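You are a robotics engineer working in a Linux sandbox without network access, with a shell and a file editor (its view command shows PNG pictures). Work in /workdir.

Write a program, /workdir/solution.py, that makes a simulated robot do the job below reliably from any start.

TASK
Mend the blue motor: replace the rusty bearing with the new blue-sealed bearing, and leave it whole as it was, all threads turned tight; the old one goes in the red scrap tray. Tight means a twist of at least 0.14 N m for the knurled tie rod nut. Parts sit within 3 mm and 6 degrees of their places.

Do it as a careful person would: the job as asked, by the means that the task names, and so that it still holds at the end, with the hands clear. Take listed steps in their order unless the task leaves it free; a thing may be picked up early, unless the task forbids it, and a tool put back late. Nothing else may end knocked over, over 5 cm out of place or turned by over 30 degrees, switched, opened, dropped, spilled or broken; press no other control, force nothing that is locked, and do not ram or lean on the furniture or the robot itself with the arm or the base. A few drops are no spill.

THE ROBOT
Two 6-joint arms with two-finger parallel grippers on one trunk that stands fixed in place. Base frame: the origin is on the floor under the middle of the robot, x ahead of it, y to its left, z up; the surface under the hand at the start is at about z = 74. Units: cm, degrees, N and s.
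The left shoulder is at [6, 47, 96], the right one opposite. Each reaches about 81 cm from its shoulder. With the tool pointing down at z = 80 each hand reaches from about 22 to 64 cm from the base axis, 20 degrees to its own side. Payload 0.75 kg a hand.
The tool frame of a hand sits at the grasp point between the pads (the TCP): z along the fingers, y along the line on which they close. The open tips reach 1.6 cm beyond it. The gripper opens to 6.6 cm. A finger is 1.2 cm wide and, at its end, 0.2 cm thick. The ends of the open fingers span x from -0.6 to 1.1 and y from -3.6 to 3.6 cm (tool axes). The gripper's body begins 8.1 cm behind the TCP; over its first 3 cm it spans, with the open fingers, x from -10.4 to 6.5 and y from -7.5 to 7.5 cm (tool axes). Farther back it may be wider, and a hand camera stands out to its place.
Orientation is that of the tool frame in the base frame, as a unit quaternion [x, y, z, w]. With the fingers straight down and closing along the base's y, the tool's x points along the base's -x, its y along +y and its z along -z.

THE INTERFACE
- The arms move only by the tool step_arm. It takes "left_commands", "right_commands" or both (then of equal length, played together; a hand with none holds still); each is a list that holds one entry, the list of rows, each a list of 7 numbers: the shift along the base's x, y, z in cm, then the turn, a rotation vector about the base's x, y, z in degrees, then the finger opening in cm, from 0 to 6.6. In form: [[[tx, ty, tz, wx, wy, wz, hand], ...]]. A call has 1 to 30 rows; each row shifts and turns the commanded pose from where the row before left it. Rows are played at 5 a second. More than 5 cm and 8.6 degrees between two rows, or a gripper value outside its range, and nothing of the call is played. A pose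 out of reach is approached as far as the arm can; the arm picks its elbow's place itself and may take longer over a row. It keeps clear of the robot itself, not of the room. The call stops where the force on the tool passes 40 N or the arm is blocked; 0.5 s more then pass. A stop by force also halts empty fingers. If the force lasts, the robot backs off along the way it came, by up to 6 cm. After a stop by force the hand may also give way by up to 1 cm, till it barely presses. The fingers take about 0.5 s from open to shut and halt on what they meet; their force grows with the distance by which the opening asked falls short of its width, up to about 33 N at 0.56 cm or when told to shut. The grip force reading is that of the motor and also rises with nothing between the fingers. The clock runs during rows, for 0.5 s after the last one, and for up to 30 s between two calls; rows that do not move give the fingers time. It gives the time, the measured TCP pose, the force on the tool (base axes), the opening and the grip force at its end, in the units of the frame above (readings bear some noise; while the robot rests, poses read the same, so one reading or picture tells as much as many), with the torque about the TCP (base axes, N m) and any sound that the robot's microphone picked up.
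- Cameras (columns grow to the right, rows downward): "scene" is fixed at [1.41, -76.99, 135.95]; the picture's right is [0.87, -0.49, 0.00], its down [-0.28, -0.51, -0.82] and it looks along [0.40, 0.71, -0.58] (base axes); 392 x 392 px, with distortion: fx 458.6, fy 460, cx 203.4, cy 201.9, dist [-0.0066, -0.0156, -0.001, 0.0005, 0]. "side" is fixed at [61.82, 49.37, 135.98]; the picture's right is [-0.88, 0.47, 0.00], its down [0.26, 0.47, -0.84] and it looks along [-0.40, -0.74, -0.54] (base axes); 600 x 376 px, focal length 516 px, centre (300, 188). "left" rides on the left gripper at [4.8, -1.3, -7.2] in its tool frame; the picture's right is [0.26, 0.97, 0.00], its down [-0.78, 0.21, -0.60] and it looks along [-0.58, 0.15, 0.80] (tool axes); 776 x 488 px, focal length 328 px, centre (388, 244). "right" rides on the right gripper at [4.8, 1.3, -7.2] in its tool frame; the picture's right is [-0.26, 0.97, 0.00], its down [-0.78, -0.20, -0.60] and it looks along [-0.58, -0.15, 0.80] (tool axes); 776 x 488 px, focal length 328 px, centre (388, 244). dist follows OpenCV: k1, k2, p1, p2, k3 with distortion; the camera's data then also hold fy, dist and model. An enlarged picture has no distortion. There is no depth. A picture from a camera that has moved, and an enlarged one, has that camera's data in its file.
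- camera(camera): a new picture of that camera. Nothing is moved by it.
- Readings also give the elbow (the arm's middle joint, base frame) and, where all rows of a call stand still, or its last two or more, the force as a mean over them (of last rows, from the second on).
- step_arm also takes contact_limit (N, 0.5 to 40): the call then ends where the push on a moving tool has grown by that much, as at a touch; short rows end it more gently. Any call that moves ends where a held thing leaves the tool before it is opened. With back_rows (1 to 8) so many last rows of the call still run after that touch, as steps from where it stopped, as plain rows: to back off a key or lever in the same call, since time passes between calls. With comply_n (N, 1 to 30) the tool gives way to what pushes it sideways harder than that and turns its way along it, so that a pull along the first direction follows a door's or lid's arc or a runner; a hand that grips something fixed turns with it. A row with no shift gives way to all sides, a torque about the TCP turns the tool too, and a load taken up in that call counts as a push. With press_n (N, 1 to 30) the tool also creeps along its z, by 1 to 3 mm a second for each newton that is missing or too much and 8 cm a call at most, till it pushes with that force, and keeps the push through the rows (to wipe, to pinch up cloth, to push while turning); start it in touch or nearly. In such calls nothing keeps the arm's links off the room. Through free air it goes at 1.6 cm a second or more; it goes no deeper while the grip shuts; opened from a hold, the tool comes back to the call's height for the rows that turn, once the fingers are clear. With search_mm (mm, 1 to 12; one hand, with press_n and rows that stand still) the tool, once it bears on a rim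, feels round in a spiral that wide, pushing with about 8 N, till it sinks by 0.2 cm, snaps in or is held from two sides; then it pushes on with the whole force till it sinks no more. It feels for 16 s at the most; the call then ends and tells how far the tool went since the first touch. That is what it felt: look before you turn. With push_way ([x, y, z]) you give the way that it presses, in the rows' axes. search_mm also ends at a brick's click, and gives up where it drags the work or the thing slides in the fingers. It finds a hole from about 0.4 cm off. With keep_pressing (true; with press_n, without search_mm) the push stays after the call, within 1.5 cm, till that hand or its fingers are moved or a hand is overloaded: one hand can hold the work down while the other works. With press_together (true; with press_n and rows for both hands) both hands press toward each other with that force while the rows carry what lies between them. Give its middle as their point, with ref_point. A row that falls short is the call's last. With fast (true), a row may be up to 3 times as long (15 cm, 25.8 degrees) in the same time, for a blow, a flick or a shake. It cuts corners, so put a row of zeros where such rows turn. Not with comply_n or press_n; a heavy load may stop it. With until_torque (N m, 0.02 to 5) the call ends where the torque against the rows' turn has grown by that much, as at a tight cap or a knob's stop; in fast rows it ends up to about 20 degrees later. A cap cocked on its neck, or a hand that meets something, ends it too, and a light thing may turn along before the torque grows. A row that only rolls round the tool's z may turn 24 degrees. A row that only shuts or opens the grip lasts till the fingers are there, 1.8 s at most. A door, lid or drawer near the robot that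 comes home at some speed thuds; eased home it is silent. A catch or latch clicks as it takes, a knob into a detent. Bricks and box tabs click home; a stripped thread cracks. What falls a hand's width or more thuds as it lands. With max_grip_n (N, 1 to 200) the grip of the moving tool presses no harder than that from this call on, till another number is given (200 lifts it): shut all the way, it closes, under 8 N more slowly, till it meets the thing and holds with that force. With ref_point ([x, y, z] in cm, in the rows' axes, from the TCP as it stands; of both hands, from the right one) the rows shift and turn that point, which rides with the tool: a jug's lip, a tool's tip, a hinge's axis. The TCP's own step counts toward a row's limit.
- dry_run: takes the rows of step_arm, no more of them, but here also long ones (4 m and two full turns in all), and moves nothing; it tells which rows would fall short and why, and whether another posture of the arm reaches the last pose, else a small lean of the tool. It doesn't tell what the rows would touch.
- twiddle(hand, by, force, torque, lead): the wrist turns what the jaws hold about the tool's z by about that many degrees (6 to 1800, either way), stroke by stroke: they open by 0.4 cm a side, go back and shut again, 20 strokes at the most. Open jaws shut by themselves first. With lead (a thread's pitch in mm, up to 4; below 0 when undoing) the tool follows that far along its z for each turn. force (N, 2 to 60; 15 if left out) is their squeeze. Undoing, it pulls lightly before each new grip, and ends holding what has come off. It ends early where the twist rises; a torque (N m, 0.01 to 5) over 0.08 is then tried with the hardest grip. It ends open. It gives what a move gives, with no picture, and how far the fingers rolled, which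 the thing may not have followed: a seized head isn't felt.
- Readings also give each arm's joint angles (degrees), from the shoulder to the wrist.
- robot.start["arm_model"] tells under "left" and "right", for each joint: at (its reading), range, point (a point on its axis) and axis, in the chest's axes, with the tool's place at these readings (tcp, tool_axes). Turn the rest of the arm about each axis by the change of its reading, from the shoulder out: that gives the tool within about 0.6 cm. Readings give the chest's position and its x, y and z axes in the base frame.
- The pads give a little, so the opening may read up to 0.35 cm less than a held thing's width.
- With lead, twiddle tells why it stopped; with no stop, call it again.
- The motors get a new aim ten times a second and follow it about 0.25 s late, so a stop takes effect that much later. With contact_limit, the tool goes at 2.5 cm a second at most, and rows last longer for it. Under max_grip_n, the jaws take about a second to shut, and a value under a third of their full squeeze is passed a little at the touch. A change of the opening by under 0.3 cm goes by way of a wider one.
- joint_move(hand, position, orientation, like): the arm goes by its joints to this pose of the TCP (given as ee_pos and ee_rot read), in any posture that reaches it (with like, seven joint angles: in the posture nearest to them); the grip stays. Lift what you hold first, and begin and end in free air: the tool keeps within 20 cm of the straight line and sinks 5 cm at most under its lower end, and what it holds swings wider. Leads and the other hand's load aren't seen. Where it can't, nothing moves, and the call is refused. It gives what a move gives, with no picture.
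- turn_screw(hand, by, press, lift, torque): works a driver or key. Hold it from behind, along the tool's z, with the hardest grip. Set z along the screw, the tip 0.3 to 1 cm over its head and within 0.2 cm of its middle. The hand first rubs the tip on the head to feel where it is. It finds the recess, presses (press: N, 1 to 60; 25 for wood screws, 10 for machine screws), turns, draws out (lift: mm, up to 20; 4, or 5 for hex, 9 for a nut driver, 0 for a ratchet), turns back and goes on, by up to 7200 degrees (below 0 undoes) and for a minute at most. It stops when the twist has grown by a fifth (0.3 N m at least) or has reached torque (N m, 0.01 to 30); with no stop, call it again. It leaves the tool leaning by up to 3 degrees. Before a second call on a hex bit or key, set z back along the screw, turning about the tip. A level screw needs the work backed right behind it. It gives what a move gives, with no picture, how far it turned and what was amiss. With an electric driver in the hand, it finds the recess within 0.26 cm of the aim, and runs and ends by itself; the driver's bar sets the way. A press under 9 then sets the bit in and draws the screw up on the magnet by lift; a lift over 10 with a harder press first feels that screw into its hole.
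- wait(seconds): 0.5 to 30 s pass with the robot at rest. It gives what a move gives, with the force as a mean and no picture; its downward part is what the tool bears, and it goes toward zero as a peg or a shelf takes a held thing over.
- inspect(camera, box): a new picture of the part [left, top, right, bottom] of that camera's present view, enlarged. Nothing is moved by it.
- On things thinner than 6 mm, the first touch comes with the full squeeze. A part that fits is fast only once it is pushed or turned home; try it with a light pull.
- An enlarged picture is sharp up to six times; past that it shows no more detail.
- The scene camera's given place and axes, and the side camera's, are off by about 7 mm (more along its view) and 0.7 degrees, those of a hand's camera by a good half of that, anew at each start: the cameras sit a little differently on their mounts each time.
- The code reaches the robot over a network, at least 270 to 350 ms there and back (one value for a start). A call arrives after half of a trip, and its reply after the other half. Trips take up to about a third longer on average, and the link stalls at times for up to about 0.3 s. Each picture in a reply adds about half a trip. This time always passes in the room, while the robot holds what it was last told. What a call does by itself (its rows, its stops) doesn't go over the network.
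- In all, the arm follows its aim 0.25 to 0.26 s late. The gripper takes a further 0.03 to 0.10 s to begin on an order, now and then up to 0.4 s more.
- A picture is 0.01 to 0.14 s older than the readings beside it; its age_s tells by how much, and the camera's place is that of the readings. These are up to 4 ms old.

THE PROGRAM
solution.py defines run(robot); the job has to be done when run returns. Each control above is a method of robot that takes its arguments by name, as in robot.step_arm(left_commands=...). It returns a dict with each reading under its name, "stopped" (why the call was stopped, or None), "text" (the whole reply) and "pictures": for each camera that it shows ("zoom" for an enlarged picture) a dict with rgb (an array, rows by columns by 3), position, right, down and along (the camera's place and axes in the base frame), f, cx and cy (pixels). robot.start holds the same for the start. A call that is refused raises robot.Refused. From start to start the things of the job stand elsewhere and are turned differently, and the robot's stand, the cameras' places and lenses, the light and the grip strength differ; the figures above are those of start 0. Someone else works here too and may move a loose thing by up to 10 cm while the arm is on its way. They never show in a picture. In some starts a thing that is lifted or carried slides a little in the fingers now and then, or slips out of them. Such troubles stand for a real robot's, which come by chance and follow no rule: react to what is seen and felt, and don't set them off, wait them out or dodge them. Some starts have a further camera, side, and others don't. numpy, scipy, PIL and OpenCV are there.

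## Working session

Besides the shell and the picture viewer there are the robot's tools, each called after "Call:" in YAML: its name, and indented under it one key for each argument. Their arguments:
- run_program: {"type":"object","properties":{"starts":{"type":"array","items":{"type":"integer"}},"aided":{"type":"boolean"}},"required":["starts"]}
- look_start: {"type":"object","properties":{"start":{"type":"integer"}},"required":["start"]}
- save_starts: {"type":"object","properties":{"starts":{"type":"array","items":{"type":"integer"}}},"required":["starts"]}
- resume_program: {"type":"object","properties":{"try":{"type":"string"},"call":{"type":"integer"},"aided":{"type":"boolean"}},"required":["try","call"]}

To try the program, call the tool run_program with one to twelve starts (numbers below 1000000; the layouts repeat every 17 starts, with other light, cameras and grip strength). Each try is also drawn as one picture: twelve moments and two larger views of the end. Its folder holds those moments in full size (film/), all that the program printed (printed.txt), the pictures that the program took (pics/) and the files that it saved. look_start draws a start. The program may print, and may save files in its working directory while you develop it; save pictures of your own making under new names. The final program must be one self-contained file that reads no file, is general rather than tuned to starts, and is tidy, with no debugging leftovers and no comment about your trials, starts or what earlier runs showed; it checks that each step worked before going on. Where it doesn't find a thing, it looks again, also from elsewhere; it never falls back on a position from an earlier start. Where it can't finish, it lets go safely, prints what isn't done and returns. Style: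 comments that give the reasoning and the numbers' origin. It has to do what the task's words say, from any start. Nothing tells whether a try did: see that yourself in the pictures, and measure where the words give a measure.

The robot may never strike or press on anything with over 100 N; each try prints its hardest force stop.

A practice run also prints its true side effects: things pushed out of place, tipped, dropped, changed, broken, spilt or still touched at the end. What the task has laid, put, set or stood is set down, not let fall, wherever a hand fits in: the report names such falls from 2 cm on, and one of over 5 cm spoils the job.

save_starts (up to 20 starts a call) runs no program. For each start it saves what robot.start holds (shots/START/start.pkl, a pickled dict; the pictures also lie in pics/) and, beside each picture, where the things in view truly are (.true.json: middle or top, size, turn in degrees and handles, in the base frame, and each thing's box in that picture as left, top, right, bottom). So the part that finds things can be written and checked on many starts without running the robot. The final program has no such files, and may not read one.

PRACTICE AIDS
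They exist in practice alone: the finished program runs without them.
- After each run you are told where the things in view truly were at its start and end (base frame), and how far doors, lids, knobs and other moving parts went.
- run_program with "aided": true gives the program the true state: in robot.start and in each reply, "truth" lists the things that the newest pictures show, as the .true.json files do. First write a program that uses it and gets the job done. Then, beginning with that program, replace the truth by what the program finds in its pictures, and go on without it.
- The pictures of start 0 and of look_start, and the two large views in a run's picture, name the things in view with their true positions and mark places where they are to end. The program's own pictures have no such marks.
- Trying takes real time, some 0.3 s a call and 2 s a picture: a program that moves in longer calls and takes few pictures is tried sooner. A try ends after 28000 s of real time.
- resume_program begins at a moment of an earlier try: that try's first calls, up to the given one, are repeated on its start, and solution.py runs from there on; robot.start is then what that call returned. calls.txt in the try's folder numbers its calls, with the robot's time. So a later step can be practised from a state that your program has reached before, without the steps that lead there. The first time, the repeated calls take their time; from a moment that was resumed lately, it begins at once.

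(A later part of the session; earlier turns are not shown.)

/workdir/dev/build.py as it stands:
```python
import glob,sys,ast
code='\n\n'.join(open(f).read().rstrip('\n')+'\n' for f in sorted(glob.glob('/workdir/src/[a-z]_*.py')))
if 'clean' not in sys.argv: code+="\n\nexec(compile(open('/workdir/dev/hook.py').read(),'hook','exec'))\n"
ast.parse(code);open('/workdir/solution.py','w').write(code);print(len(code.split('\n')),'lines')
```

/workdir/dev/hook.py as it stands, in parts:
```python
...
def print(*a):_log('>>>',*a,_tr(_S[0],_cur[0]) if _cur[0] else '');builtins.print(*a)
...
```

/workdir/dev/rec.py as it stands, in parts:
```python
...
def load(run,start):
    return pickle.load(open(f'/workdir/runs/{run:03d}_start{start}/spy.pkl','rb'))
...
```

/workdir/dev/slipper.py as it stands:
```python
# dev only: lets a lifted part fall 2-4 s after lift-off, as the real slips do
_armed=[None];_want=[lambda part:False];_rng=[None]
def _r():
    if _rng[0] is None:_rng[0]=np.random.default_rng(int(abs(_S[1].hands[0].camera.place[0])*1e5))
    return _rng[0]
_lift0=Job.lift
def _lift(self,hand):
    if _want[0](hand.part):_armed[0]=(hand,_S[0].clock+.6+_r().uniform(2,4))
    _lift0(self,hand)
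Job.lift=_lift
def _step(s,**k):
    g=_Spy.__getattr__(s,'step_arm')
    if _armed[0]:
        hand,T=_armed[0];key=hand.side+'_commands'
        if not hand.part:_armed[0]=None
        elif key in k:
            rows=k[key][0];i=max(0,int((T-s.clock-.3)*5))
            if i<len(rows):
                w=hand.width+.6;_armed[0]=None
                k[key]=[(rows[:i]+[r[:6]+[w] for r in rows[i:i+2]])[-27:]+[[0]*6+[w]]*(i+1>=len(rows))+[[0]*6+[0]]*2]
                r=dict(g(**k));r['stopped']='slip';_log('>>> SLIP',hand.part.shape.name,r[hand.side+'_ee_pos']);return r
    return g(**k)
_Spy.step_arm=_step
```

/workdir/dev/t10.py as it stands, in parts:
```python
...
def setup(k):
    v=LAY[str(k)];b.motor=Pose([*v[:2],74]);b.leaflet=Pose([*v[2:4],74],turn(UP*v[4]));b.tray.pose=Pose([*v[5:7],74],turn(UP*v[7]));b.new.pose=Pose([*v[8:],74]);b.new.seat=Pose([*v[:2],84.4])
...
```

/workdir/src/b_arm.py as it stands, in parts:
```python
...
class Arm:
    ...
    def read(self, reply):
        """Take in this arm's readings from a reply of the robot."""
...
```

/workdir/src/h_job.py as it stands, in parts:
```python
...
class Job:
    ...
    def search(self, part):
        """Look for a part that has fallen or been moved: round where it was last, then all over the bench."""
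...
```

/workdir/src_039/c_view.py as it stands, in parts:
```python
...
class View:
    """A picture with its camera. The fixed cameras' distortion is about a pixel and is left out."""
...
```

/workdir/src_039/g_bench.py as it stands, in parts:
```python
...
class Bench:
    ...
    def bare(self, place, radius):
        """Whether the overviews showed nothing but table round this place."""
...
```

Call:
run_program:
  starts: [179,180,181,182,183,184,185,186,187,188,189,190]

```text
start 179: the program ran to its end; ended at 1076 s after 526 calls; force stops 0; side effects: none; picture: runs/039_start179/film.png
truly, at the start (base frame, cm): blue-sealed bearing middle [43.5, -6.8, 74.5], turned 105.0 degrees; cream fan middle [47.0, 10.0, 88.3], turned -90.0 degrees; blue fan cowl middle [47.0, 10.0, 87.5], turned -90.0 degrees; scrap top [31.6, -17.0, 74.4], turned -102.0 degrees; red scrap tray middle [31.6, -17.0, 75.5], turned -102.0 degrees
truly, at the end (base frame, cm): blue-sealed bearing middle [47.0, 10.0, 84.9], turned -122.0 degrees; end shield middle [47.1, 10.0, 85.0], turned -90.0 degrees; knurled tie rod nut middle [47.0, 14.5, 85.6], turned -47.0 degrees; cream fan middle [47.0, 10.0, 88.3], turned -90.0 degrees; blue fan cowl middle [47.0, 10.0, 87.5], turned -90.0 degrees; rusty bearing middle [31.2, -16.7, 74.9], turned -71.0 degrees; scrap top [31.7, -17.0, 74.4], turned -102.0 degrees; red scrap tray middle [31.7, -17.0, 75.5], turned -102.0 degrees
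Trying to scrap the rusty bearing: the left arm was stopped: stopped in row 10 (left hand): the held thing left the tool; the commanded pose is now the measured one
The motor is mended.

start 180: the program ran to its end; ended at 1107 s after 554 calls; force stops 0; side effects: none; picture: runs/039_start180/film.png
truly, at the start (base frame, cm): blue-sealed bearing middle [29.2, 12.2, 74.5], turned -115.0 degrees; end shield middle [42.0, 5.0, 85.0], turned -90.0 degrees; cream fan middle [42.0, 5.0, 88.3], turned -90.0 degrees; blue fan cowl middle [42.0, 5.0, 87.5], turned -90.0 degrees; scrap top [36.8, -26.5, 74.4], turned -123.0 degrees; red scrap tray middle [36.8, -26.5, 75.5], turned -123.0 degrees
truly, at the end (base frame, cm): blue-sealed bearing middle [42.0, 5.0, 84.9], turned -40.0 degrees; end shield middle [42.0, 5.1, 85.0], turned -90.0 degrees; knurled tie rod nut middle [42.0, 9.5, 85.6], turned -48.0 degrees; cream fan middle [42.0, 5.0, 88.3], turned -90.0 degrees; blue fan cowl middle [42.0, 5.0, 87.5], turned -90.0 degrees; rusty bearing middle [36.7, -26.1, 74.9], turned 178.0 degrees; scrap top [36.8, -26.4, 74.4], turned -123.0 degrees; red scrap tray middle [36.8, -26.4, 75.5], turned -123.0 degrees
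Trying to scrap the rusty bearing: the right arm was stopped: stopped in row 9 (right hand): the held thing left the tool; the commanded pose is now the measured one
The motor is mended.

start 181: the program ran to its end; ended at 845 s after 435 calls; force stops 0; side effects: none; picture: runs/039_start181/film.png
truly, at the start (base frame, cm): blue-sealed bearing middle [25.2, 0.2, 74.5], turned -40.0 degrees; end shield middle [42.0, 10.0, 85.0], turned -90.0 degrees; cream fan middle [42.0, 10.0, 88.3], turned -90.0 degrees; blue fan cowl middle [42.0, 10.0, 87.5], turned -90.0 degrees; scrap top [34.5, -13.2, 74.4], turned 58.0 degrees; red scrap tray middle [34.5, -13.2, 75.5], turned 58.0 degrees
truly, at the end (base frame, cm): blue-sealed bearing middle [42.0, 10.0, 84.9], turned 24.0 degrees; end shield middle [42.0, 10.0, 85.0], turned -90.0 degrees; knurled tie rod nut middle [27.9, 21.9, 75.0], turned 173.0 degrees; knurled tie rod nut middle [51.4, 13.2, 75.0], turned 126.0 degrees; cream fan middle [38.0, 27.8, 75.3], turned -61.0 degrees; blue fan cowl middle [49.2, 25.0, 77.9], turned -49.0 degrees; rusty bearing middle [33.8, -12.5, 74.9], turned 53.0 degrees; scrap top [33.8, -13.0, 74.4], turned 58.0 degrees; red scrap tray middle [33.8, -13.0, 75.5], turned 58.0 degrees; leaflet middle [64.2, -24.6, 87.3], turned -108.0 degrees
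Trying to fit the new bearing: the new bearing isn't seen in the fingers
Trying to fit the new bearing: the left arm was stopped: stopped in row 8 (left hand): the held thing left the tool; the commanded pose is now the measured one
Trying to fit the nut: the left arm was stopped: stopped in row 11 (left hand): the held thing left the tool; the commanded pose is now the measured one
Trying to fit the nut: the left arm stays 2.2 cm off its aim
Trying to fit the nut: the left arm stays 2.8 cm off its aim
Trying to fit the nut: the left arm stays 1.5 cm off its aim
Trying to fit the nut: the left arm stays 3.2 cm off its aim
Trying to fit the nut: the left arm stays 2.9 cm off its aim
Giving up: can't fit the nut
Not done: fit the nut, fit the nut, fit the fan, fit the cowl.

start 182: the program ran to its end; ended at 1005 s after 480 calls; force stops 0; side effects: none; picture: runs/039_start182/film.png
truly, at the start (base frame, cm): blue-sealed bearing middle [57.5, 11.8, 74.5], turned 58.0 degrees; knurled tie rod nut middle [42.0, 0.5, 85.6], turned -90.0 degrees; cream fan middle [42.0, 5.0, 88.3], turned -90.0 degrees; blue fan cowl middle [42.0, 5.0, 87.5], turned -90.0 degrees; scrap top [32.0, -25.2, 74.4], turned -99.0 degrees; red scrap tray middle [32.0, -25.2, 75.5], turned -99.0 degrees
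truly, at the end (base frame, cm): blue-sealed bearing middle [42.0, 5.0, 84.9], turned 89.0 degrees; end shield middle [42.0, 5.0, 85.0], turned -90.0 degrees; knurled tie rod nut middle [42.0, 9.5, 85.6], turned -36.0 degrees; knurled tie rod nut middle [42.0, 0.5, 85.6], turned -79.0 degrees; cream fan middle [42.0, 5.0, 88.3], turned -90.0 degrees; blue fan cowl middle [42.0, 5.0, 87.5], turned -90.0 degrees; rusty bearing middle [31.4, -24.7, 74.9], turned -160.0 degrees; scrap top [32.2, -25.1, 74.4], turned -99.0 degrees; red scrap tray middle [32.2, -25.1, 75.5], turned -99.0 degrees
The motor is mended.

start 183: the program ran to its end; ended at 1027 s after 503 calls; force stops 0; side effects: none; picture: runs/039_start183/film.png
truly, at the start (base frame, cm): blue-sealed bearing middle [46.0, 2.0, 74.5], turned -57.0 degrees; end shield middle [42.0, 15.0, 85.0], turned -90.0 degrees; knurled tie rod nut middle [42.0, 10.5, 85.6], turned -90.0 degrees; cream fan middle [42.0, 15.0, 88.3], turned -90.0 degrees; blue fan cowl middle [42.0, 15.0, 87.5], turned -90.0 degrees; scrap top [36.8, -9.5, 74.4], turned 22.0 degrees; red scrap tray middle [36.8, -9.5, 75.5], turned 22.0 degrees; leaflet middle [62.1, -20.3, 87.3], turned -83.0 degrees
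truly, at the end (base frame, cm): blue-sealed bearing middle [42.0, 15.0, 84.9], turned 15.0 degrees; end shield middle [42.0, 15.0, 85.0], turned -90.0 degrees; knurled tie rod nut middle [42.0, 19.5, 85.6], turned -55.0 degrees; cream fan middle [42.0, 15.0, 88.3], turned -90.0 degrees; blue fan cowl middle [42.0, 15.0, 87.5], turned -95.0 degrees; rusty bearing middle [36.1, -8.4, 74.9], turned -112.0 degrees; scrap top [36.9, -9.5, 74.4], turned 22.0 degrees; red scrap tray middle [36.9, -9.5, 75.5], turned 22.0 degrees; leaflet middle [62.1, -20.3, 87.3], turned -83.0 degrees
The motor is mended.

start 184: the program ran to its end; ended at 930 s after 460 calls; force stops 0; side effects: none; picture: runs/039_start184/film.png
truly, at the start (base frame, cm): blue-sealed bearing middle [24.0, 21.0, 74.5], turned -1.0 degrees; end shield middle [37.0, 15.0, 85.0], turned -90.0 degrees; knurled tie rod nut middle [37.0, 10.5, 85.6], turned -90.0 degrees; cream fan middle [37.0, 15.0, 88.3], turned -90.0 degrees; blue fan cowl middle [37.0, 15.0, 87.5], turned -90.0 degrees; scrap top [33.1, -8.4, 74.4], turned 162.0 degrees
truly, at the end (base frame, cm): blue-sealed bearing middle [37.0, 15.0, 84.9], turned 79.0 degrees; end shield middle [37.0, 15.0, 85.0], turned -90.0 degrees; knurled tie rod nut middle [37.0, 19.5, 85.6], turned -60.0 degrees; knurled tie rod nut middle [37.0, 10.5, 85.6], turned -35.0 degrees; cream fan middle [37.0, 15.0, 88.3], turned -90.0 degrees; blue fan cowl middle [37.0, 15.0, 87.5], turned -90.0 degrees; rusty bearing middle [33.3, -8.7, 74.9], turned -144.0 degrees; scrap top [33.1, -8.4, 74.4], turned 162.0 degrees; red scrap tray middle [33.1, -8.4, 75.5], turned 162.0 degrees
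The motor is mended.

start 185: the program ran to its end; ended at 1000 s after 492 calls; force stops 0; side effects: none; picture: runs/039_start185/film.png
truly, at the start (base frame, cm): blue-sealed bearing middle [27.5, -11.4, 74.5], turned 151.0 degrees; end shield middle [37.0, 5.0, 85.0], turned -90.0 degrees; cream fan middle [37.0, 5.0, 88.3], turned -90.0 degrees; blue fan cowl middle [37.0, 5.0, 87.5], turned -90.0 degrees; scrap top [38.7, -13.5, 74.4], turned 82.0 degrees; red scrap tray middle [38.7, -13.5, 75.5], turned 82.0 degrees
truly, at the end (base frame, cm): blue-sealed bearing middle [37.0, 5.0, 84.9], turned 108.0 degrees; end shield middle [37.1, 5.0, 85.0], turned -90.0 degrees; knurled tie rod nut middle [37.0, 9.5, 85.6], turned -63.0 degrees; knurled tie rod nut middle [37.0, 0.5, 85.6], turned -56.0 degrees; cream fan middle [37.0, 5.0, 88.3], turned -90.0 degrees; blue fan cowl middle [37.0, 5.0, 87.5], turned -90.0 degrees; rusty bearing middle [38.2, -13.4, 74.9], turned -153.0 degrees; scrap top [38.7, -13.5, 74.4], turned 82.0 degrees; red scrap tray middle [38.7, -13.5, 75.5], turned 82.0 degrees; leaflet middle [64.4, -27.1, 87.3], turned -73.0 degrees
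The motor is mended.

start 186: the program ran to its end; ended at 1158 s after 594 calls; force stops 0; side effects: none; picture: runs/039_start186/film.png
truly, at the start (base frame, cm): blue-sealed bearing middle [41.0, -4.0, 74.5], turned 106.0 degrees; cream fan middle [47.0, 10.0, 88.3], turned -90.0 degrees; blue fan cowl middle [47.0, 10.0, 87.5], turned -90.0 degrees; scrap top [41.3, -16.7, 74.4], turned 167.0 degrees; red scrap tray middle [41.3, -16.7, 75.5], turned 167.0 degrees
truly, at the end (base frame, cm): blue-sealed bearing middle [47.0, 10.0, 84.9], turned 147.0 degrees; end shield middle [47.0, 10.0, 85.0], turned -90.0 degrees; knurled tie rod nut middle [47.0, 14.5, 85.6], turned -38.0 degrees; knurled tie rod nut middle [47.0, 5.5, 85.6], turned 30.0 degrees; cream fan middle [47.0, 10.0, 88.3], turned -90.0 degrees; blue fan cowl middle [47.0, 10.0, 87.5], turned -90.0 degrees; rusty bearing middle [41.2, -15.6, 74.9], turned -139.0 degrees; scrap top [41.3, -16.7, 74.4], turned 167.0 degrees; red scrap tray middle [41.3, -16.7, 75.5], turned 167.0 degrees
Trying to fit the new bearing: the new bearing isn't seen on the motor
The motor is mended.

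start 187: the program ran to its end; ended at 988 s after 475 calls; force stops 0; side effects: none; picture: runs/039_start187/film.png
truly, at the start (base frame, cm): blue-sealed bearing middle [46.6, -11.9, 74.5], turned -38.0 degrees; end shield middle [37.0, 0.0, 85.0], turned -90.0 degrees; knurled tie rod nut middle [37.0, -4.5, 85.6], turned -90.0 degrees; cream fan middle [37.0, 0.0, 88.3], turned -90.0 degrees; blue fan cowl middle [37.0, 0.0, 87.5], turned -90.0 degrees; scrap top [32.5, -24.1, 74.4], turned 73.0 degrees; red scrap tray middle [32.5, -24.1, 75.5], turned 73.0 degrees; leaflet middle [64.3, -22.3, 87.3], turned -95.0 degrees
truly, at the end (base frame, cm): blue-sealed bearing middle [37.0, 0.0, 84.9], turned -19.0 degrees; end shield middle [37.0, -0.1, 85.0], turned -90.0 degrees; knurled tie rod nut middle [37.0, 4.5, 85.6], turned -58.0 degrees; knurled tie rod nut middle [37.0, -4.5, 85.6], turned -74.0 degrees; cream fan middle [37.0, 0.0, 88.3], turned -90.0 degrees; blue fan cowl middle [37.0, 0.0, 87.5], turned -90.0 degrees; rusty bearing middle [33.2, -23.3, 74.9], turned -171.0 degrees; scrap top [32.7, -23.6, 74.4], turned 73.0 degrees; red scrap tray middle [32.7, -23.6, 75.5], turned 73.0 degrees; leaflet middle [64.3, -22.3, 87.3], turned -95.0 degrees
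The motor is mended.

start 188: the program ran to its end; ended at 1077 s after 520 calls; force stops 0; side effects: none; picture: runs/039_start188/film.png
truly, at the start (base frame, cm): blue-sealed bearing middle [41.8, -0.6, 74.5], turned 129.0 degrees; cream fan middle [42.0, 15.0, 88.3], turned -90.0 degrees; blue fan cowl middle [42.0, 15.0, 87.5], turned -90.0 degrees; scrap top [35.5, -13.6, 74.4], turned -121.0 degrees; red scrap tray middle [35.5, -13.6, 75.5], turned -121.0 degrees
truly, at the end (base frame, cm): blue-sealed bearing middle [42.0, 15.0, 84.9], turned 83.0 degrees; end shield middle [42.0, 15.0, 85.0], turned -90.0 degrees; knurled tie rod nut middle [42.0, 19.5, 85.6], turned -106.0 degrees; knurled tie rod nut middle [42.0, 10.5, 85.6], turned -114.0 degrees; cream fan middle [42.0, 15.0, 88.3], turned -90.0 degrees; blue fan cowl middle [42.0, 15.0, 87.5], turned -90.0 degrees; rusty bearing middle [35.1, -13.7, 74.9], turned -103.0 degrees; scrap top [35.5, -13.6, 74.4], turned -121.0 degrees; red scrap tray middle [35.5, -13.6, 75.5], turned -121.0 degrees
The motor is mended.

start 189: the program ran to its end; ended at 1048 s after 503 calls; force stops 0; side effects: none; picture: runs/039_start189/film.png
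truly, at the start (base frame, cm): blue-sealed bearing middle [38.3, 0.1, 74.5], turned 3.0 degrees; end shield middle [37.0, 15.0, 85.0], turned -90.0 degrees; knurled tie rod nut middle [37.0, 10.5, 85.6], turned -90.0 degrees; cream fan middle [37.0, 15.0, 88.3], turned -90.0 degrees; blue fan cowl middle [37.0, 15.0, 87.5], turned -90.0 degrees; scrap top [33.8, -16.3, 74.4], turned -65.0 degrees; red scrap tray middle [33.8, -16.3, 75.5], turned -65.0 degrees
truly, at the end (base frame, cm): blue-sealed bearing middle [37.0, 15.0, 84.9], turned -43.0 degrees; end shield middle [37.0, 15.1, 85.0], turned -90.0 degrees; knurled tie rod nut middle [37.0, 19.5, 85.6], turned -52.0 degrees; knurled tie rod nut middle [37.0, 10.5, 85.6], turned -48.0 degrees; cream fan middle [37.0, 15.0, 88.3], turned -90.0 degrees; blue fan cowl middle [37.0, 15.0, 87.5], turned -60.0 degrees; rusty bearing middle [33.8, -15.9, 74.9], turned -103.0 degrees; scrap top [33.8, -16.3, 74.4], turned -65.0 degrees; red scrap tray middle [33.8, -16.3, 75.5], turned -65.0 degrees
Trying to remove the cowl: the left arm was stopped: stopped in row 9 (left hand): the held thing left the tool; the commanded pose is now the measured one
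The motor is mended.

start 190: the program ran to its end; ended at 1132 s after 543 calls; force stops 0; side effects: none; picture: runs/039_start190/film.png
truly, at the start (base frame, cm): blue-sealed bearing middle [28.6, -4.4, 74.5], turned -165.0 degrees; cream fan middle [42.0, 0.0, 88.3], turned -90.0 degrees; blue fan cowl middle [42.0, 0.0, 87.5], turned -90.0 degrees; scrap top [32.2, -21.1, 74.4], turned -104.0 degrees; red scrap tray middle [32.2, -21.1, 75.5], turned -104.0 degrees
truly, at the end (base frame, cm): blue-sealed bearing middle [42.0, 0.0, 84.9], turned 139.0 degrees; end shield middle [42.0, 0.0, 85.0], turned -90.0 degrees; knurled tie rod nut middle [42.0, -4.5, 85.6], turned -63.0 degrees; cream fan middle [42.0, 0.0, 88.3], turned -90.0 degrees; blue fan cowl middle [42.0, 0.0, 87.5], turned -90.0 degrees; rusty bearing middle [31.8, -20.8, 74.9], turned -151.0 degrees; scrap top [32.3, -21.1, 74.4], turned -104.0 degrees; red scrap tray middle [32.3, -21.1, 75.5], turned -104.0 degrees
Trying to fit the end shield: the end shield isn't seen in the fingers
The motor is mended.
```

```bash
cd /workdir && cmp solution.py solution_039.py.bak && ls runs/039_start181 && wc -l runs/039_start181/calls.txt && tail -90 runs/039_start181/calls.txt | cut -c1-200; ls runs/039_start181/pics | tail -24
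```

```text
calls.txt
film
film.png
pics
printed.txt
solution.py
435 runs/039_start181/calls.txt
346 679.0 s inspect
347 681.7 s step_arm
348 684.5 s step_arm
349 686.0 s step_arm
350 686.2 s inspect
351 688.4 s step_arm
352 688.7 s inspect
353 690.9 s step_arm
354 692.9 s step_arm
355 694.9 s step_arm
356 697.3 s step_arm
357 698.8 s step_arm
358 700.3 s step_arm
359 701.7 s step_arm
360 703.1 s step_arm
361 704.5 s step_arm
362 705.9 s step_arm
363 707.7 s step_arm
364 709.5 s step_arm
365 712.2 s step_arm
366 715.2 s step_arm
367 717.6 s step_arm
368 717.9 s inspect
369 720.2 s step_arm
370 721.8 s step_arm
371 723.2 s step_arm
372 724.6 s step_arm
373 726.0 s step_arm
374 726.3 s inspect
375 729.0 s step_arm
376 730.1 s joint_move
377 732.3 s step_arm
378 733.3 s joint_move
379 734.9 s step_arm
380 739.1 s step_arm
381 742.0 s step_arm
382 744.4 s step_arm
383 744.7 s inspect
384 747.0 s step_arm
385 748.4 s step_arm
386 748.7 s inspect
387 752.4 s step_arm
388 755.4 s step_arm
389 758.0 s step_arm
390 760.5 s step_arm
391 760.8 s inspect
392 763.2 s step_arm
393 764.3 s joint_move
394 766.1 s step_arm
395 767.1 s joint_move
396 768.7 s step_arm
397 772.5 s step_arm
398 774.9 s step_arm
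399 777.4 s step_arm
400 777.6 s inspect
401 779.9 s step_arm
402 780.2 s inspect
403 784.1 s step_arm
404 786.2 s step_arm
405 788.8 s step_arm
406 789.1 s inspect
407 791.2 s step_arm
408 792.2 s joint_move
409 793.4 s step_arm
410 794.4 s joint_move
411 795.6 s step_arm
412 796.7 s joint_move
413 798.3 s step_arm
414 802.3 s step_arm
415 804.5 s step_arm
416 807.1 s step_arm
417 807.4 s inspect
418 809.7 s step_arm
419 810.8 s joint_move
420 812.6 s step_arm
421 813.7 s joint_move
422 815.3 s step_arm
423 819.3 s step_arm
424 821.5 s step_arm
425 824.1 s step_arm
426 824.4 s inspect
427 826.7 s step_arm
428 827.7 s joint_move
429 829.5 s step_arm
430 830.6 s joint_move
431 832.2 s step_arm
432 836.0 s step_arm
433 838.8 s step_arm
434 840.8 s step_arm
435 845.0 s step_arm
398_zoom.json
398_zoom.png
400_zoom.json
400_zoom.png
417_zoom.json
417_zoom.png
423_zoom.json
423_zoom.png
433_zoom.json
433_zoom.png
436_zoom.json
436_zoom.png
441_zoom.json
441_zoom.png
450_zoom.json
450_zoom.png
452_zoom.json
452_zoom.png
457_zoom.json
457_zoom.png
468_zoom.json
468_zoom.png
477_zoom.json
477_zoom.png
```

View /workdir/runs/039_start181/film.png

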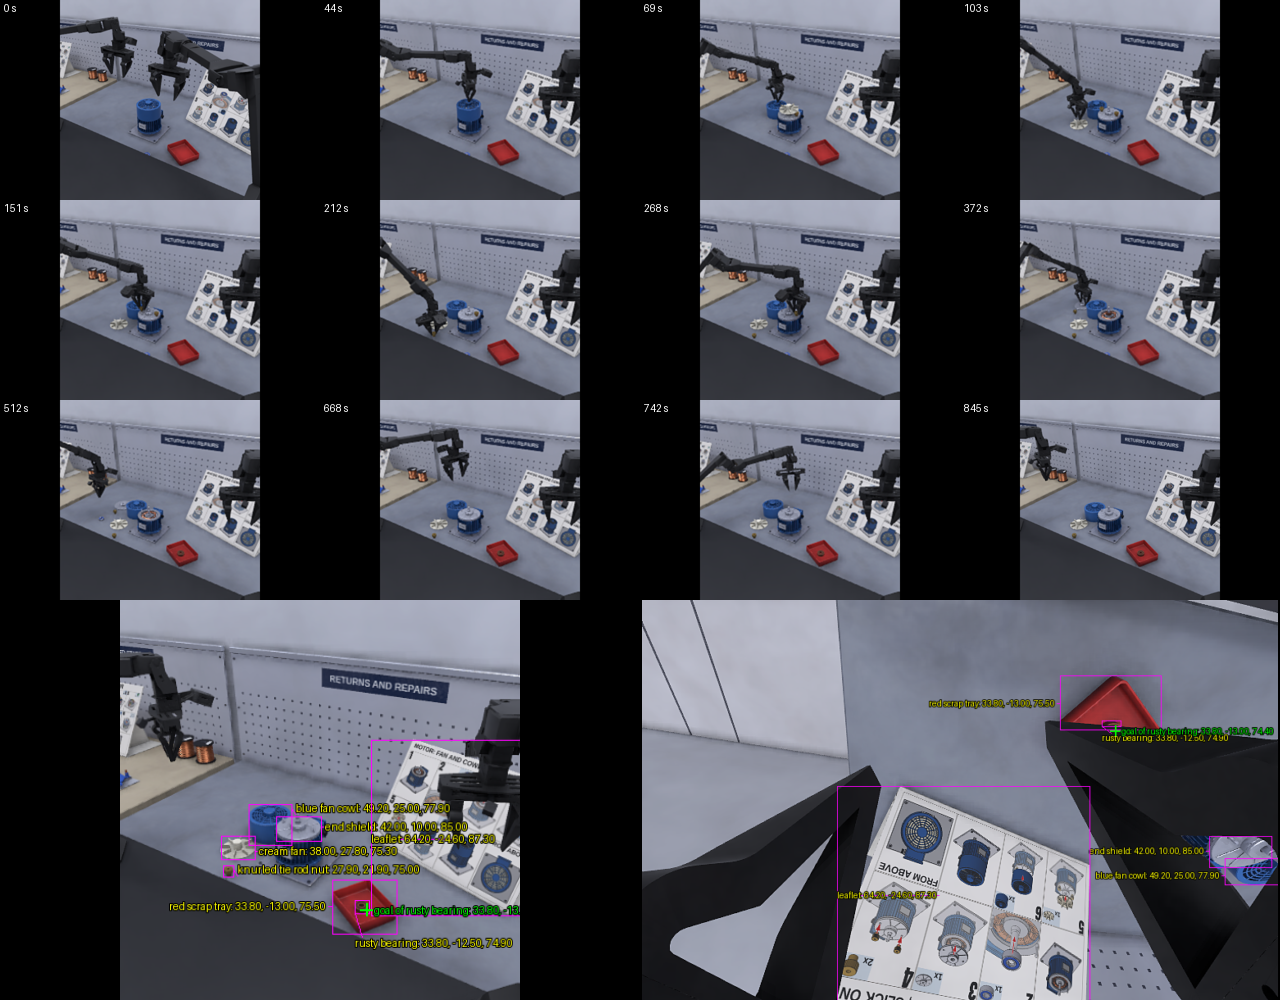

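```bash
cd /workdir && python3 - <<'EOF'
import cv2,glob,json,numpy as np
np.set_printoptions(suppress=True,precision=2)
F=sorted(glob.glob('runs/039_start181/pics/*.png'))[-16:]
T=[]
for f in F:
    im=cv2.resize(cv2.imread(f),(388,244));j=json.load(open(f[:-4]+'.json'))
    cv2.putText(im,f.split('/')[-1],(3,14),0,.5,(0,255,255),1);T.append(im)
    print(f.split('/')[-1],np.array(j['position']),np.array(j['along']),np.array(j['right']))
cv2.imwrite('pics/o.png',np.vstack([np.hstack(T[k:k+4]) for k in range(0,16,4)]))
EOF
```

```text
391_left.png [ 47.45  20.47 109.99] [-0.48 -0.37 -0.8 ] [ 0.59 -0.81  0.02]
392_zoom.png [ 47.45  20.47 109.99] [-0.48 -0.37 -0.8 ] [ 0.59 -0.81  0.02]
393_zoom.png [ 47.46  20.47 109.99] [-0.48 -0.37 -0.8 ] [ 0.59 -0.81  0.02]
394_zoom.png [ 47.46  20.48 109.98] [-0.48 -0.37 -0.8 ] [ 0.59 -0.81  0.02]
398_zoom.png [47.33 27.01 97.44] [ 0.59 -0.18 -0.79] [ 0.27  0.96 -0.02]
400_zoom.png [47.33 26.94 91.48] [ 0.59 -0.18 -0.79] [ 0.27  0.96 -0.02]
417_zoom.png [50.89 19.86 89.31] [ 0.28 -0.22 -0.94] [-0.71  0.61 -0.35]
423_zoom.png [51.03 18.15 87.43] [ 0.28 -0.21 -0.94] [-0.75  0.57 -0.35]
433_zoom.png [51.95 12.12 89.99] [ 0.15  0.37 -0.92] [-0.9   0.43  0.03]
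436_zoom.png [51.44 11.09 86.85] [ 0.14  0.37 -0.92] [-0.9   0.44  0.04]
441_zoom.png [59.99 24.37 82.  ] [-0.6  -0.8  -0.07] [ 0.79 -0.6   0.1 ]
450_zoom.png [56.51 23.23 85.12] [-0.33 -0.84 -0.43] [ 0.94 -0.32 -0.1 ]
452_zoom.png [56.77 20.89 82.57] [-0.46 -0.76 -0.46] [ 0.88 -0.44 -0.15]
457_zoom.png [55.64 24.5  83.46] [-0.26 -0.92 -0.3 ] [ 0.96 -0.23 -0.13]
468_zoom.png [60.35 24.54 82.33] [-0.6 -0.8 -0.1] [ 0.79 -0.61  0.1 ]
477_zoom.png [60.16 24.44 82.21] [-0.56 -0.83 -0.05] [ 0.82 -0.56  0.09]
```

View /workdir/pics/o.png

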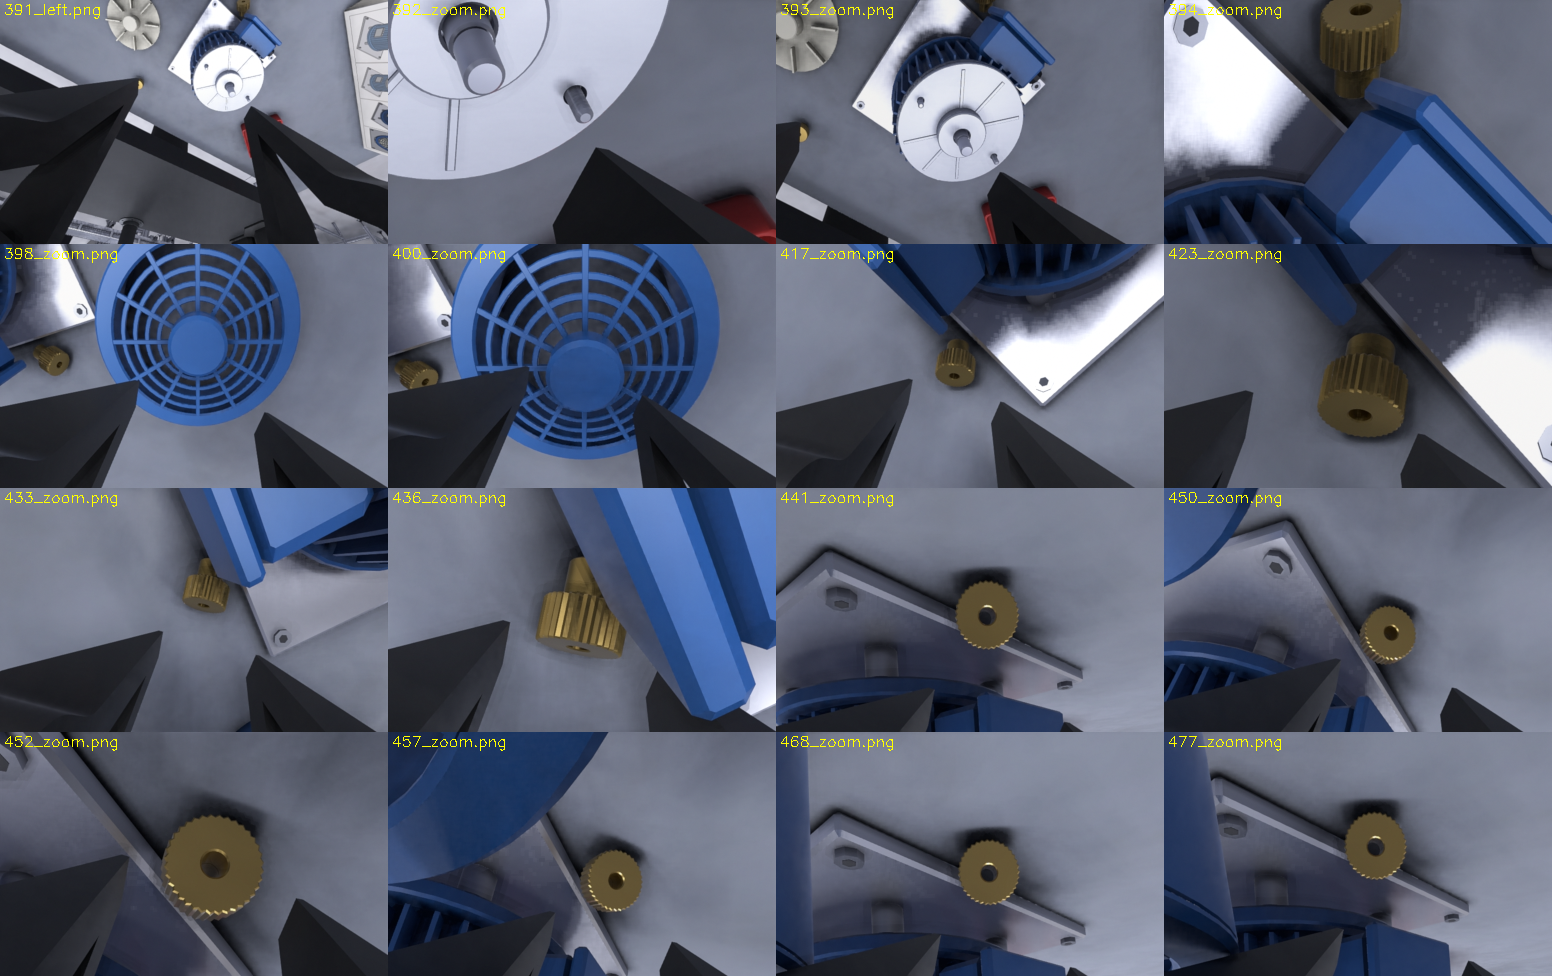

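```bash
cd /workdir && cat > /tmp/tw.py <<'EOF'
import re,sys,glob
for d in sys.argv[1:]:
    L=open(d+'/spy.txt').read().split('\n');out=[]
    for l in L:
        m=re.search(r'^(\d+) (\w) t\S+ n(\d+) \[(.*?)\] (\S+) .*Tz(\S+) w(\S+) g(\S+).* T\[(.*?)\] y(\S+)',l)
        if not m:continue
        dz=float(m[4].split(',')[-1]);w=float(m[7])
        if m[3]=='1' and 1.7<w<2.4 and dz<-10: out.append((int(m[1]),'%.0f:%s'%(float(m[10]),m[6])))
    print('==',d);prev=0;s=''
    for n,t in out:
        s+=('\n   ' if n-prev>12 else ' | ' if n-prev>1 else ' ')+t;prev=n
    for row in s.split('\n'):print('  ',row[-210:]) if row else 0
EOF
python3 /tmp/tw.py runs/038_start17[0-8] runs/038_start1[56]?
```

```text
== runs/038_start170
      167:0.06 143:0.05 119:0.01 96:0.02 72:0.1 48:0.07 25:0.06 1:0.07 -23:-0.03 -44:0.04 -61:0.23 | -65:0.12 -66:0.26
      169:0.02 145:-0.02 121:0.02 98:0.01 73:0.0 50:0.02 26:0.04 2:0.04 -22:0.0 -46:0.1 -62:0.11 | -79:0.35 | -79:0.05 -82:0.31
== runs/038_start171
      162:0.02 138:0.05 115:0.07 91:0.04 67:0.04 43:0.01 19:-0.01 -4:-0.01 -27:0.16 | -36:0.21
      10:0.07 -14:0.07 -38:0.02 -61:0.01 -85:0.05 -109:0.06 -133:0.02 -157:0.08 -166:0.19 | -173:0.25
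== runs/038_start172
      -179:0.08 157:0.04 133:0.03 109:0.0 85:-0.02 62:0.0 46:0.04 22:0.02 -1:0.03 -24:0.09 -45:0.27 | -47:0.11 -48:0.3
      126:0.06 102:0.03 78:0.05 55:0.06 31:0.01 7:-0.04 -17:-0.02 -40:0.07 -50:0.22 | -58:0.27
== runs/038_start173
      -160:0.04 176:0.02 151:0.05 127:0.04 103:0.06 79:-0.01 55:0.04 31:0.03 8:0.05 -15:0.18 | -27:0.32
      -156:0.05 -179:0.01 157:0.06 133:0.06 110:0.04 89:0.05 72:0.02 50:-0.02 26:0.01 2:0.01 -21:0.09 | -40:0.27 | -40:0.19
== runs/038_start174
      173:0.01 149:0.01 125:0.04 101:-0.02 77:0.04 52:0.05 29:0.05 5:0.02 -19:0.03 -43:0.22 | -50:0.26
      140:0.02 116:0.03 93:0.07 69:0.03 45:0.02 22:-0.03 -1:-0.02 -24:0.06 -42:0.24 | -49:0.32
== runs/038_start175
      157:0.06 134:0.06 109:0.0 85:0.01 61:0.01 38:0.01 14:0.05 -11:0.02 -34:0.08 -56:0.29 | -67:0.33
      147:0.01 123:0.02 99:-0.02 75:0.01 51:0.03 27:-0.04 3:0.06 -20:0.12 -31:0.15 | -36:0.27
== runs/038_start176
      163:0.05 139:0.04 115:0.0 91:0.01 67:0.03 43:0.05 19:-0.01 -5:0.01 -29:0.16 | -39:0.27
      62:0.01 39:0.01 15:0.04 -9:0.04 -33:0.0 -57:0.03 -81:0.06 -104:0.03 -116:0.13 | -120:0.26
== runs/038_start177
      139:0.03 115:0.01 91:-0.01 67:0.01 43:0.02 19:-0.03 -5:0.02 -30:0.04 -53:0.01 -76:0.18 | -81:0.15 | -89:0.23
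      132:0.01 109:0.02 85:0.03 61:-0.01 37:0.03 13:0.05 -11:0.05 -35:0.15 | -40:0.17 | -47:0.22
== runs/038_start178
      140:0.02 116:0.0 92:0.0 68:0.01 45:0.01 21:0.04 -3:0.03 -27:0.08 -41:0.08 -53:0.23 | -53:0.11 -55:0.26
      132:0.04 108:0.06 84:0.02 60:0.06 36:0.1 12:0.06 -12:0.01 -32:0.29 | -35:0.25
== runs/038_start150
      102:-0.05 78:-0.01 54:0.0 30:0.02 6:0.03 -18:0.04 -42:0.06 -65:0.2 | -68:0.23
      124:0.03 100:0.02 76:0.0 52:0.0 29:0.02 4:0.0 -19:0.03 -43:0.08 -57:0.15 | -61:0.25
== runs/038_start155
      145:0.05 121:0.09 97:0.08 73:0.08 49:0.05 25:0.03 1:0.03 -22:0.11 -39:0.13 | -40:0.19
      126:0.08 102:0.07 78:0.06 54:0.01 31:0.05 6:-0.04 -17:0.09 -30:0.19 | -32:0.14 | -35:0.13 | -40:0.15 | -44:0.24
== runs/038_start166
   0.02 42:0.04 19:0.04 -5:0.08 -29:0.07 | -51:0.01 -75:0.02 -99:0.03 -122:0.04 -145:0.02 -169:0.01 168:0.01 144:0.03 120:0.04 97:0.06 73:0.05 | 50:0.03 26:0.05 2:0.05 -22:0.0 -46:0.07 -69:0.25 | -69:0.11 -75:0.38
      142:0.02 118:-0.02 94:-0.03 71:-0.01 47:0.03 23:0.05 -1:0.02 -25:0.13 | -29:0.11 -39:0.22
```

```bash
cd /workdir && cat > /tmp/tw2.py <<'EOF'
import re,sys,glob,numpy as np
rows=[];free=[]
for d in sorted(glob.glob('runs/0[23]*_start*/spy.txt')):
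    out=[]
    for l in open(d):
        m=re.search(r'^(\d+) (\w) t\S+ n(\d+) \[(.*?)\] (\S+) .*Tz(\S+) w(\S+) g(\S+)(?:.* T\[(.*?)\] y(\S+))?',l)
        if not m:continue
        dz=float(m[4].split(',')[-1]);w=float(m[7])
        if m[3]=='1' and 1.7<w<2.4 and dz<-10: out.append((int(m[1]),dz,float(m[6]),float(m[8]),float(m[10]) if m[10] else np.nan))
    G=[];prev=-99
    for o in out:
        if o[0]-prev>12:G.append([])
        G[-1].append(o);prev=o[0]
    for g in G:
        k=next((i for i,o in enumerate(g) if o[1]>-16),None)
        if k is None or k<1:continue
        free+=[o[2] for o in g[:max(0,k-3)]]
        rows.append((g[-1][3],d.split('/')[1],[(o[2],o[4]) for o in g[k-1:]]))
free=np.array(free);print(len(rows),'free mean %.3f sd %.3f'%(free.mean(),free.std()))
fin=np.array([r[2][-1][0] for r in rows]);print('final',np.percentile(fin,[0,10,25,50,75,90,100]),'n<.22',(fin<.22).mean())
g=np.array([r[0] for r in rows]);print('grip',np.percentile(g,[0,10,50,90,100]))
for lo,hi in((0,27),(27,30),(30,33),(33,36),(36,60)):
    s=(g>=lo)&(g<hi)
    if s.any():print(lo,hi,s.sum(),'final %.3f'%fin[s].mean(),'steps %.1f'%np.mean([len(r[2]) for r,k in zip(rows,s) if k]))
for r in sorted(rows):
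    if len(r[2])>=4:print(r[0],r[1],' '.join('%.2f@%.0f'%x for x in r[2][-8:]))
EOF
python3 /tmp/tw2.py; grep -l -i crack runs/*/log.txt runs/*/spy.txt runs/*/printed.txt 2>/dev/null | head
```

```text
90 free mean 0.027 sd 0.027
final [0.19 0.2  0.22 0.26 0.28 0.31 0.39] n<.22 0.2111111111111111
grip [19.7  22.46 32.25 33.2  33.6 ]
0 27 25 final 0.242 steps 3.1
27 30 11 final 0.245 steps 2.2
30 33 31 final 0.258 steps 2.9
33 36 23 final 0.277 steps 2.7
19.7 024_start32 0.20@-101 0.16@-101 0.16@-101 0.11@-101 0.16@-106 0.09@-106 0.25@-107
20.3 025_start34 0.14@-45 0.14@-47 0.14@-48 0.14@-48 0.15@-48 0.11@-48 0.24@-57
24.6 023_start8 0.25@-84 0.17@-84 0.11@-85 0.26@-85
26.0 035_start152 0.15@-85 0.15@-91 0.17@-92 0.14@-92 0.15@-93 0.20@-93
30.8 025_start44 0.14@-70 0.18@-72 0.15@-72 0.14@-74 0.08@-74 0.28@-82
32.8 025_start36 0.04@51 0.05@37 0.03@23 0.11@2 0.12@-22 0.08@-37 0.29@-45 0.26@-48
33.0 025_start36 0.26@-38 0.14@-39 0.15@-39 0.14@-39 0.13@-39 0.18@-40 0.20@-40
33.0 025_start46 0.28@-76 0.16@-76 0.11@-76 0.30@-80
33.4 038_start155 0.19@-30 0.14@-32 0.13@-35 0.15@-40 0.24@-44
```

```bash
cd /workdir && cat dev/drop3.py; cat dev/drop2.py | head -60; python3 - <<'EOF'
import json,numpy as np
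np.set_printoptions(suppress=True,precision=2)
for n,px,z in (('398',(398,188),81.7),('400',(395,262),81.7)):
    j=json.load(open(f'/workdir/runs/039_start181/pics/{n}_zoom.json'))
    r=np.array(j['along'])+np.array(j['right'])*(px[0]-j['cx'])/j['f']+np.array(j['down'])*(px[1]-j['cy'])/j['f'];p=np.array(j['position'])
    print(p+r*(z-p[2])/r[2])
EOF
```

```text
exec(compile(open('/workdir/dev/slipper.py').read(),'slipper','exec'))
_left=[0]
def _w(part):
    if _left[0]>0:_left[0]-=1;return True
_want[0]=_w
_persist0=Job.persist
def _persist(self,step,part):
    if part.shape is NUT and step.__name__=='fit':return
    _left[0]=int(_r().random()<({COWL:.3,FAN:.3,NUT:0}.get(part.shape,.9) if step.__name__!='fit' else .7))
    _persist0(self,step,part)
Job.persist=_persist
exec(compile(open('/workdir/dev/slipper.py').read(),'slipper','exec'))
_left=[0]
def _w(part):
    if _left[0]>0:_left[0]-=1;return True
_want[0]=_w
def _loose(self,nut):
    hand=self.fetch(nut,[nut.hand],nut.seat,True)
    nut.pose,nut.on_motor=self.insert(hand),True
    self.release(hand,nut,nut.pose)
def _work(self):
    bench=self.bench
    cowl=self.survey();cowl.hand=self.worker
    _left[0]=int(_r().random()<.5);self.persist(self.remove,cowl)
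    bench.motor=Pose(cowl.seat.place-UP*9.6)
    fan=self.add(FAN,bench.motor.shifted(UP*12.9));fan.hand=self.worker
    _left[0]=int(_r().random()<.5);self.persist(self.remove,fan)
    shield=self.add(SHIELD,bench.motor.shifted(UP*10.0))
    self.look_at_shield(self.worker,shield)
    nuts=[self.add(NUT,shield.pose@Pose([x,0,.6])) for x in(-4.5,4.5)]
    nut=nuts[int(_r().random()<.5)]
    nut.hand=self.nearest_hand(nut.pose.place)
    if nut.hand is not self.worker:self.look_at_shield(nut.hand,shield)
    for k in range(3):
        _left[0]=1;_pp(self,self.remove,nut);_log('>>> PARKED')
        if _S[0].clock>850:break
        _left[0]=1;_pp(self,lambda n:_loose(self,n),nut);_log('>>> ON ROD')
        if _S[0].clock>850:break
Job.work=_work
def _pp(self,step,part):
    self.to_do.append(f"{step.__name__} the {part.shape.name}");self.persist(step,part)
[51.77 25.53 81.7 ]
[52.01 25.6  81.7 ]
```

```bash
cd /workdir && python3 dev/build.py && ls runs/039_start181/pics | grep png | head -16 | tr '\n' ' '; cat > dev/t12.py <<'EOF'
exec(open('/workdir/dev/t10.py').read().split("if __name__")[0])
import glob
def load(f):
    j=json.load(open(f[:-4]+'.json'));j['rgb']=cv2.imread(f)[...,::-1];return View(j)
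F=[f for f in sorted(glob.glob('/workdir/runs/039_start181/pics/*.png')) if 'zoom' not in f and int(f.split('/')[-1][:3])<30 and not f.split('/')[-1].startswith('000')]
print([f.split('/')[-1] for f in F])
setup(11);b.views=[load(f) for f in F]
for y in range(50,-30,-4):
    print('%3d'%y,''.join('#' if b.bare(np.array([x,y,74.]),7.65) else '+' if b.bare(np.array([x,y,74.]),2.6) else '.' for x in range(18,76,2)))
T=[cv2.resize(np.uint8(v.rgb[...,::-1]),(500,330)) for v in b.views];T+=[T[0]*0]*(-len(T)%3)
cv2.imwrite('/workdir/pics/o.png',np.vstack([np.hstack(T[k:k+3]) for k in range(0,len(T),3)]))
EOF
python3 dev/t12.py
```

```text
1839 lines
000_left.png 000_right.png 000_scene.png 000_side.png 003_scene.png 004_side.png 006_zoom.png 009_left.png 012_left.png 016_left.png 021_zoom.png 022_right.png 026_zoom.png 029_zoom.png 046_zoom.png 050_zoom.png ['003_scene.png', '004_side.png', '009_left.png', '012_left.png', '016_left.png', '022_right.png']
 50 ....++#######################
 46 ....+++######################
 42 ....+++######################
 38 ..+++########################
 34 ..++#########################
 30 ..++#########################
 26 .++##########################
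 22 .++##########################
 18 .++######+++++++++###########
 14 .++#####++.......+++#########
 10 .++####++........+++#########
  6 .++#####++......+++##########
  2 .+++#+####+++++++############
 -2 .+..###++###############+++++
 -6 .+++#+++.++++#######+++......
-10 .++#++......+++####++........
-14 .++++........++###++..+++....
-18 .+++++......+++###++.........
-22 .++##+++++++++###++..........
-26 .++#############+++..++......
```

View /workdir/pics/o.png

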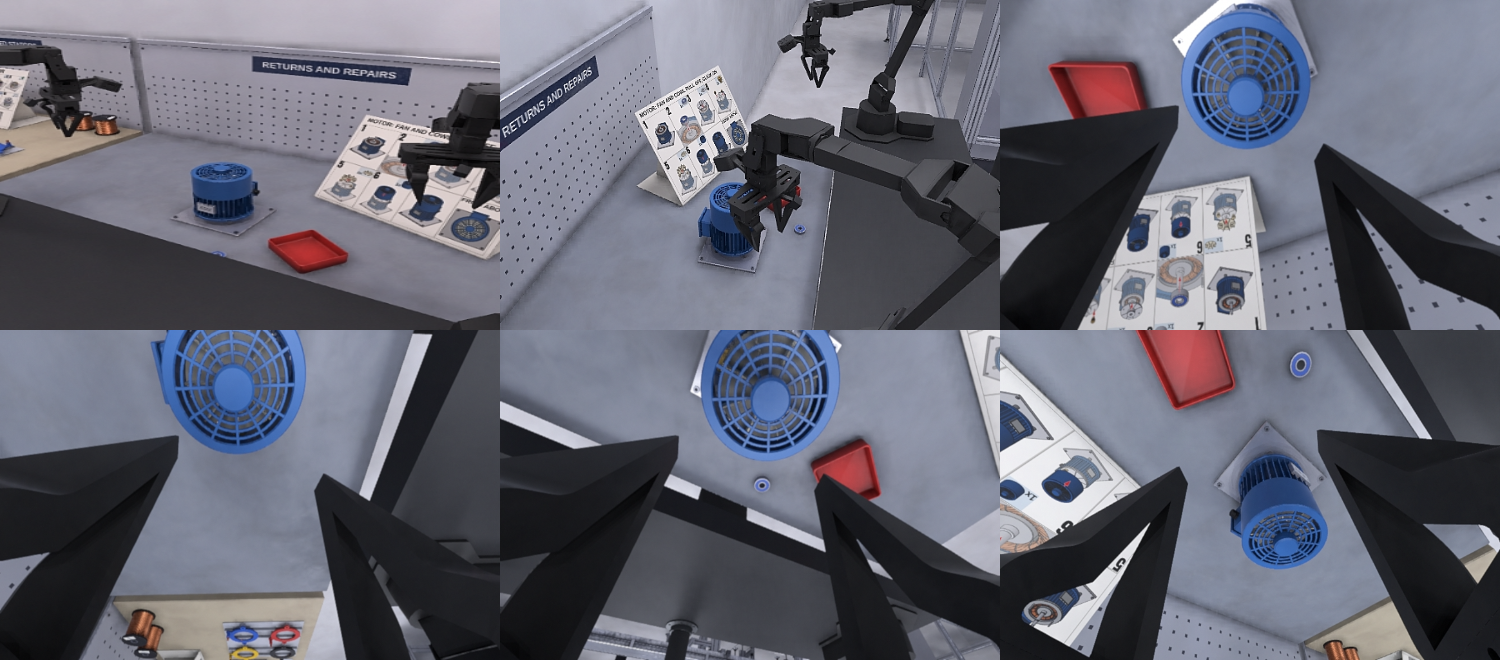

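```bash
cd /workdir && ls runs/039_start181/film; python3 - <<'EOF'
import cv2,glob,numpy as np
F=sorted(glob.glob('runs/039_start181/film/*.png'))[-3:]
cv2.imwrite('pics/o.png',np.hstack([cv2.resize(cv2.imread(f)[120:300,60:260],None,fx=2.5,fy=2.5,interpolation=cv2.INTER_CUBIC) for f in F]))
EOF
```

```text
00_0s.png
01_44s.png
02_69s.png
03_103s.png
04_151s.png
05_212s.png
06_268s.png
07_372s.png
08_512s.png
09_668s.png
10_742s.png
11_845s.png
```

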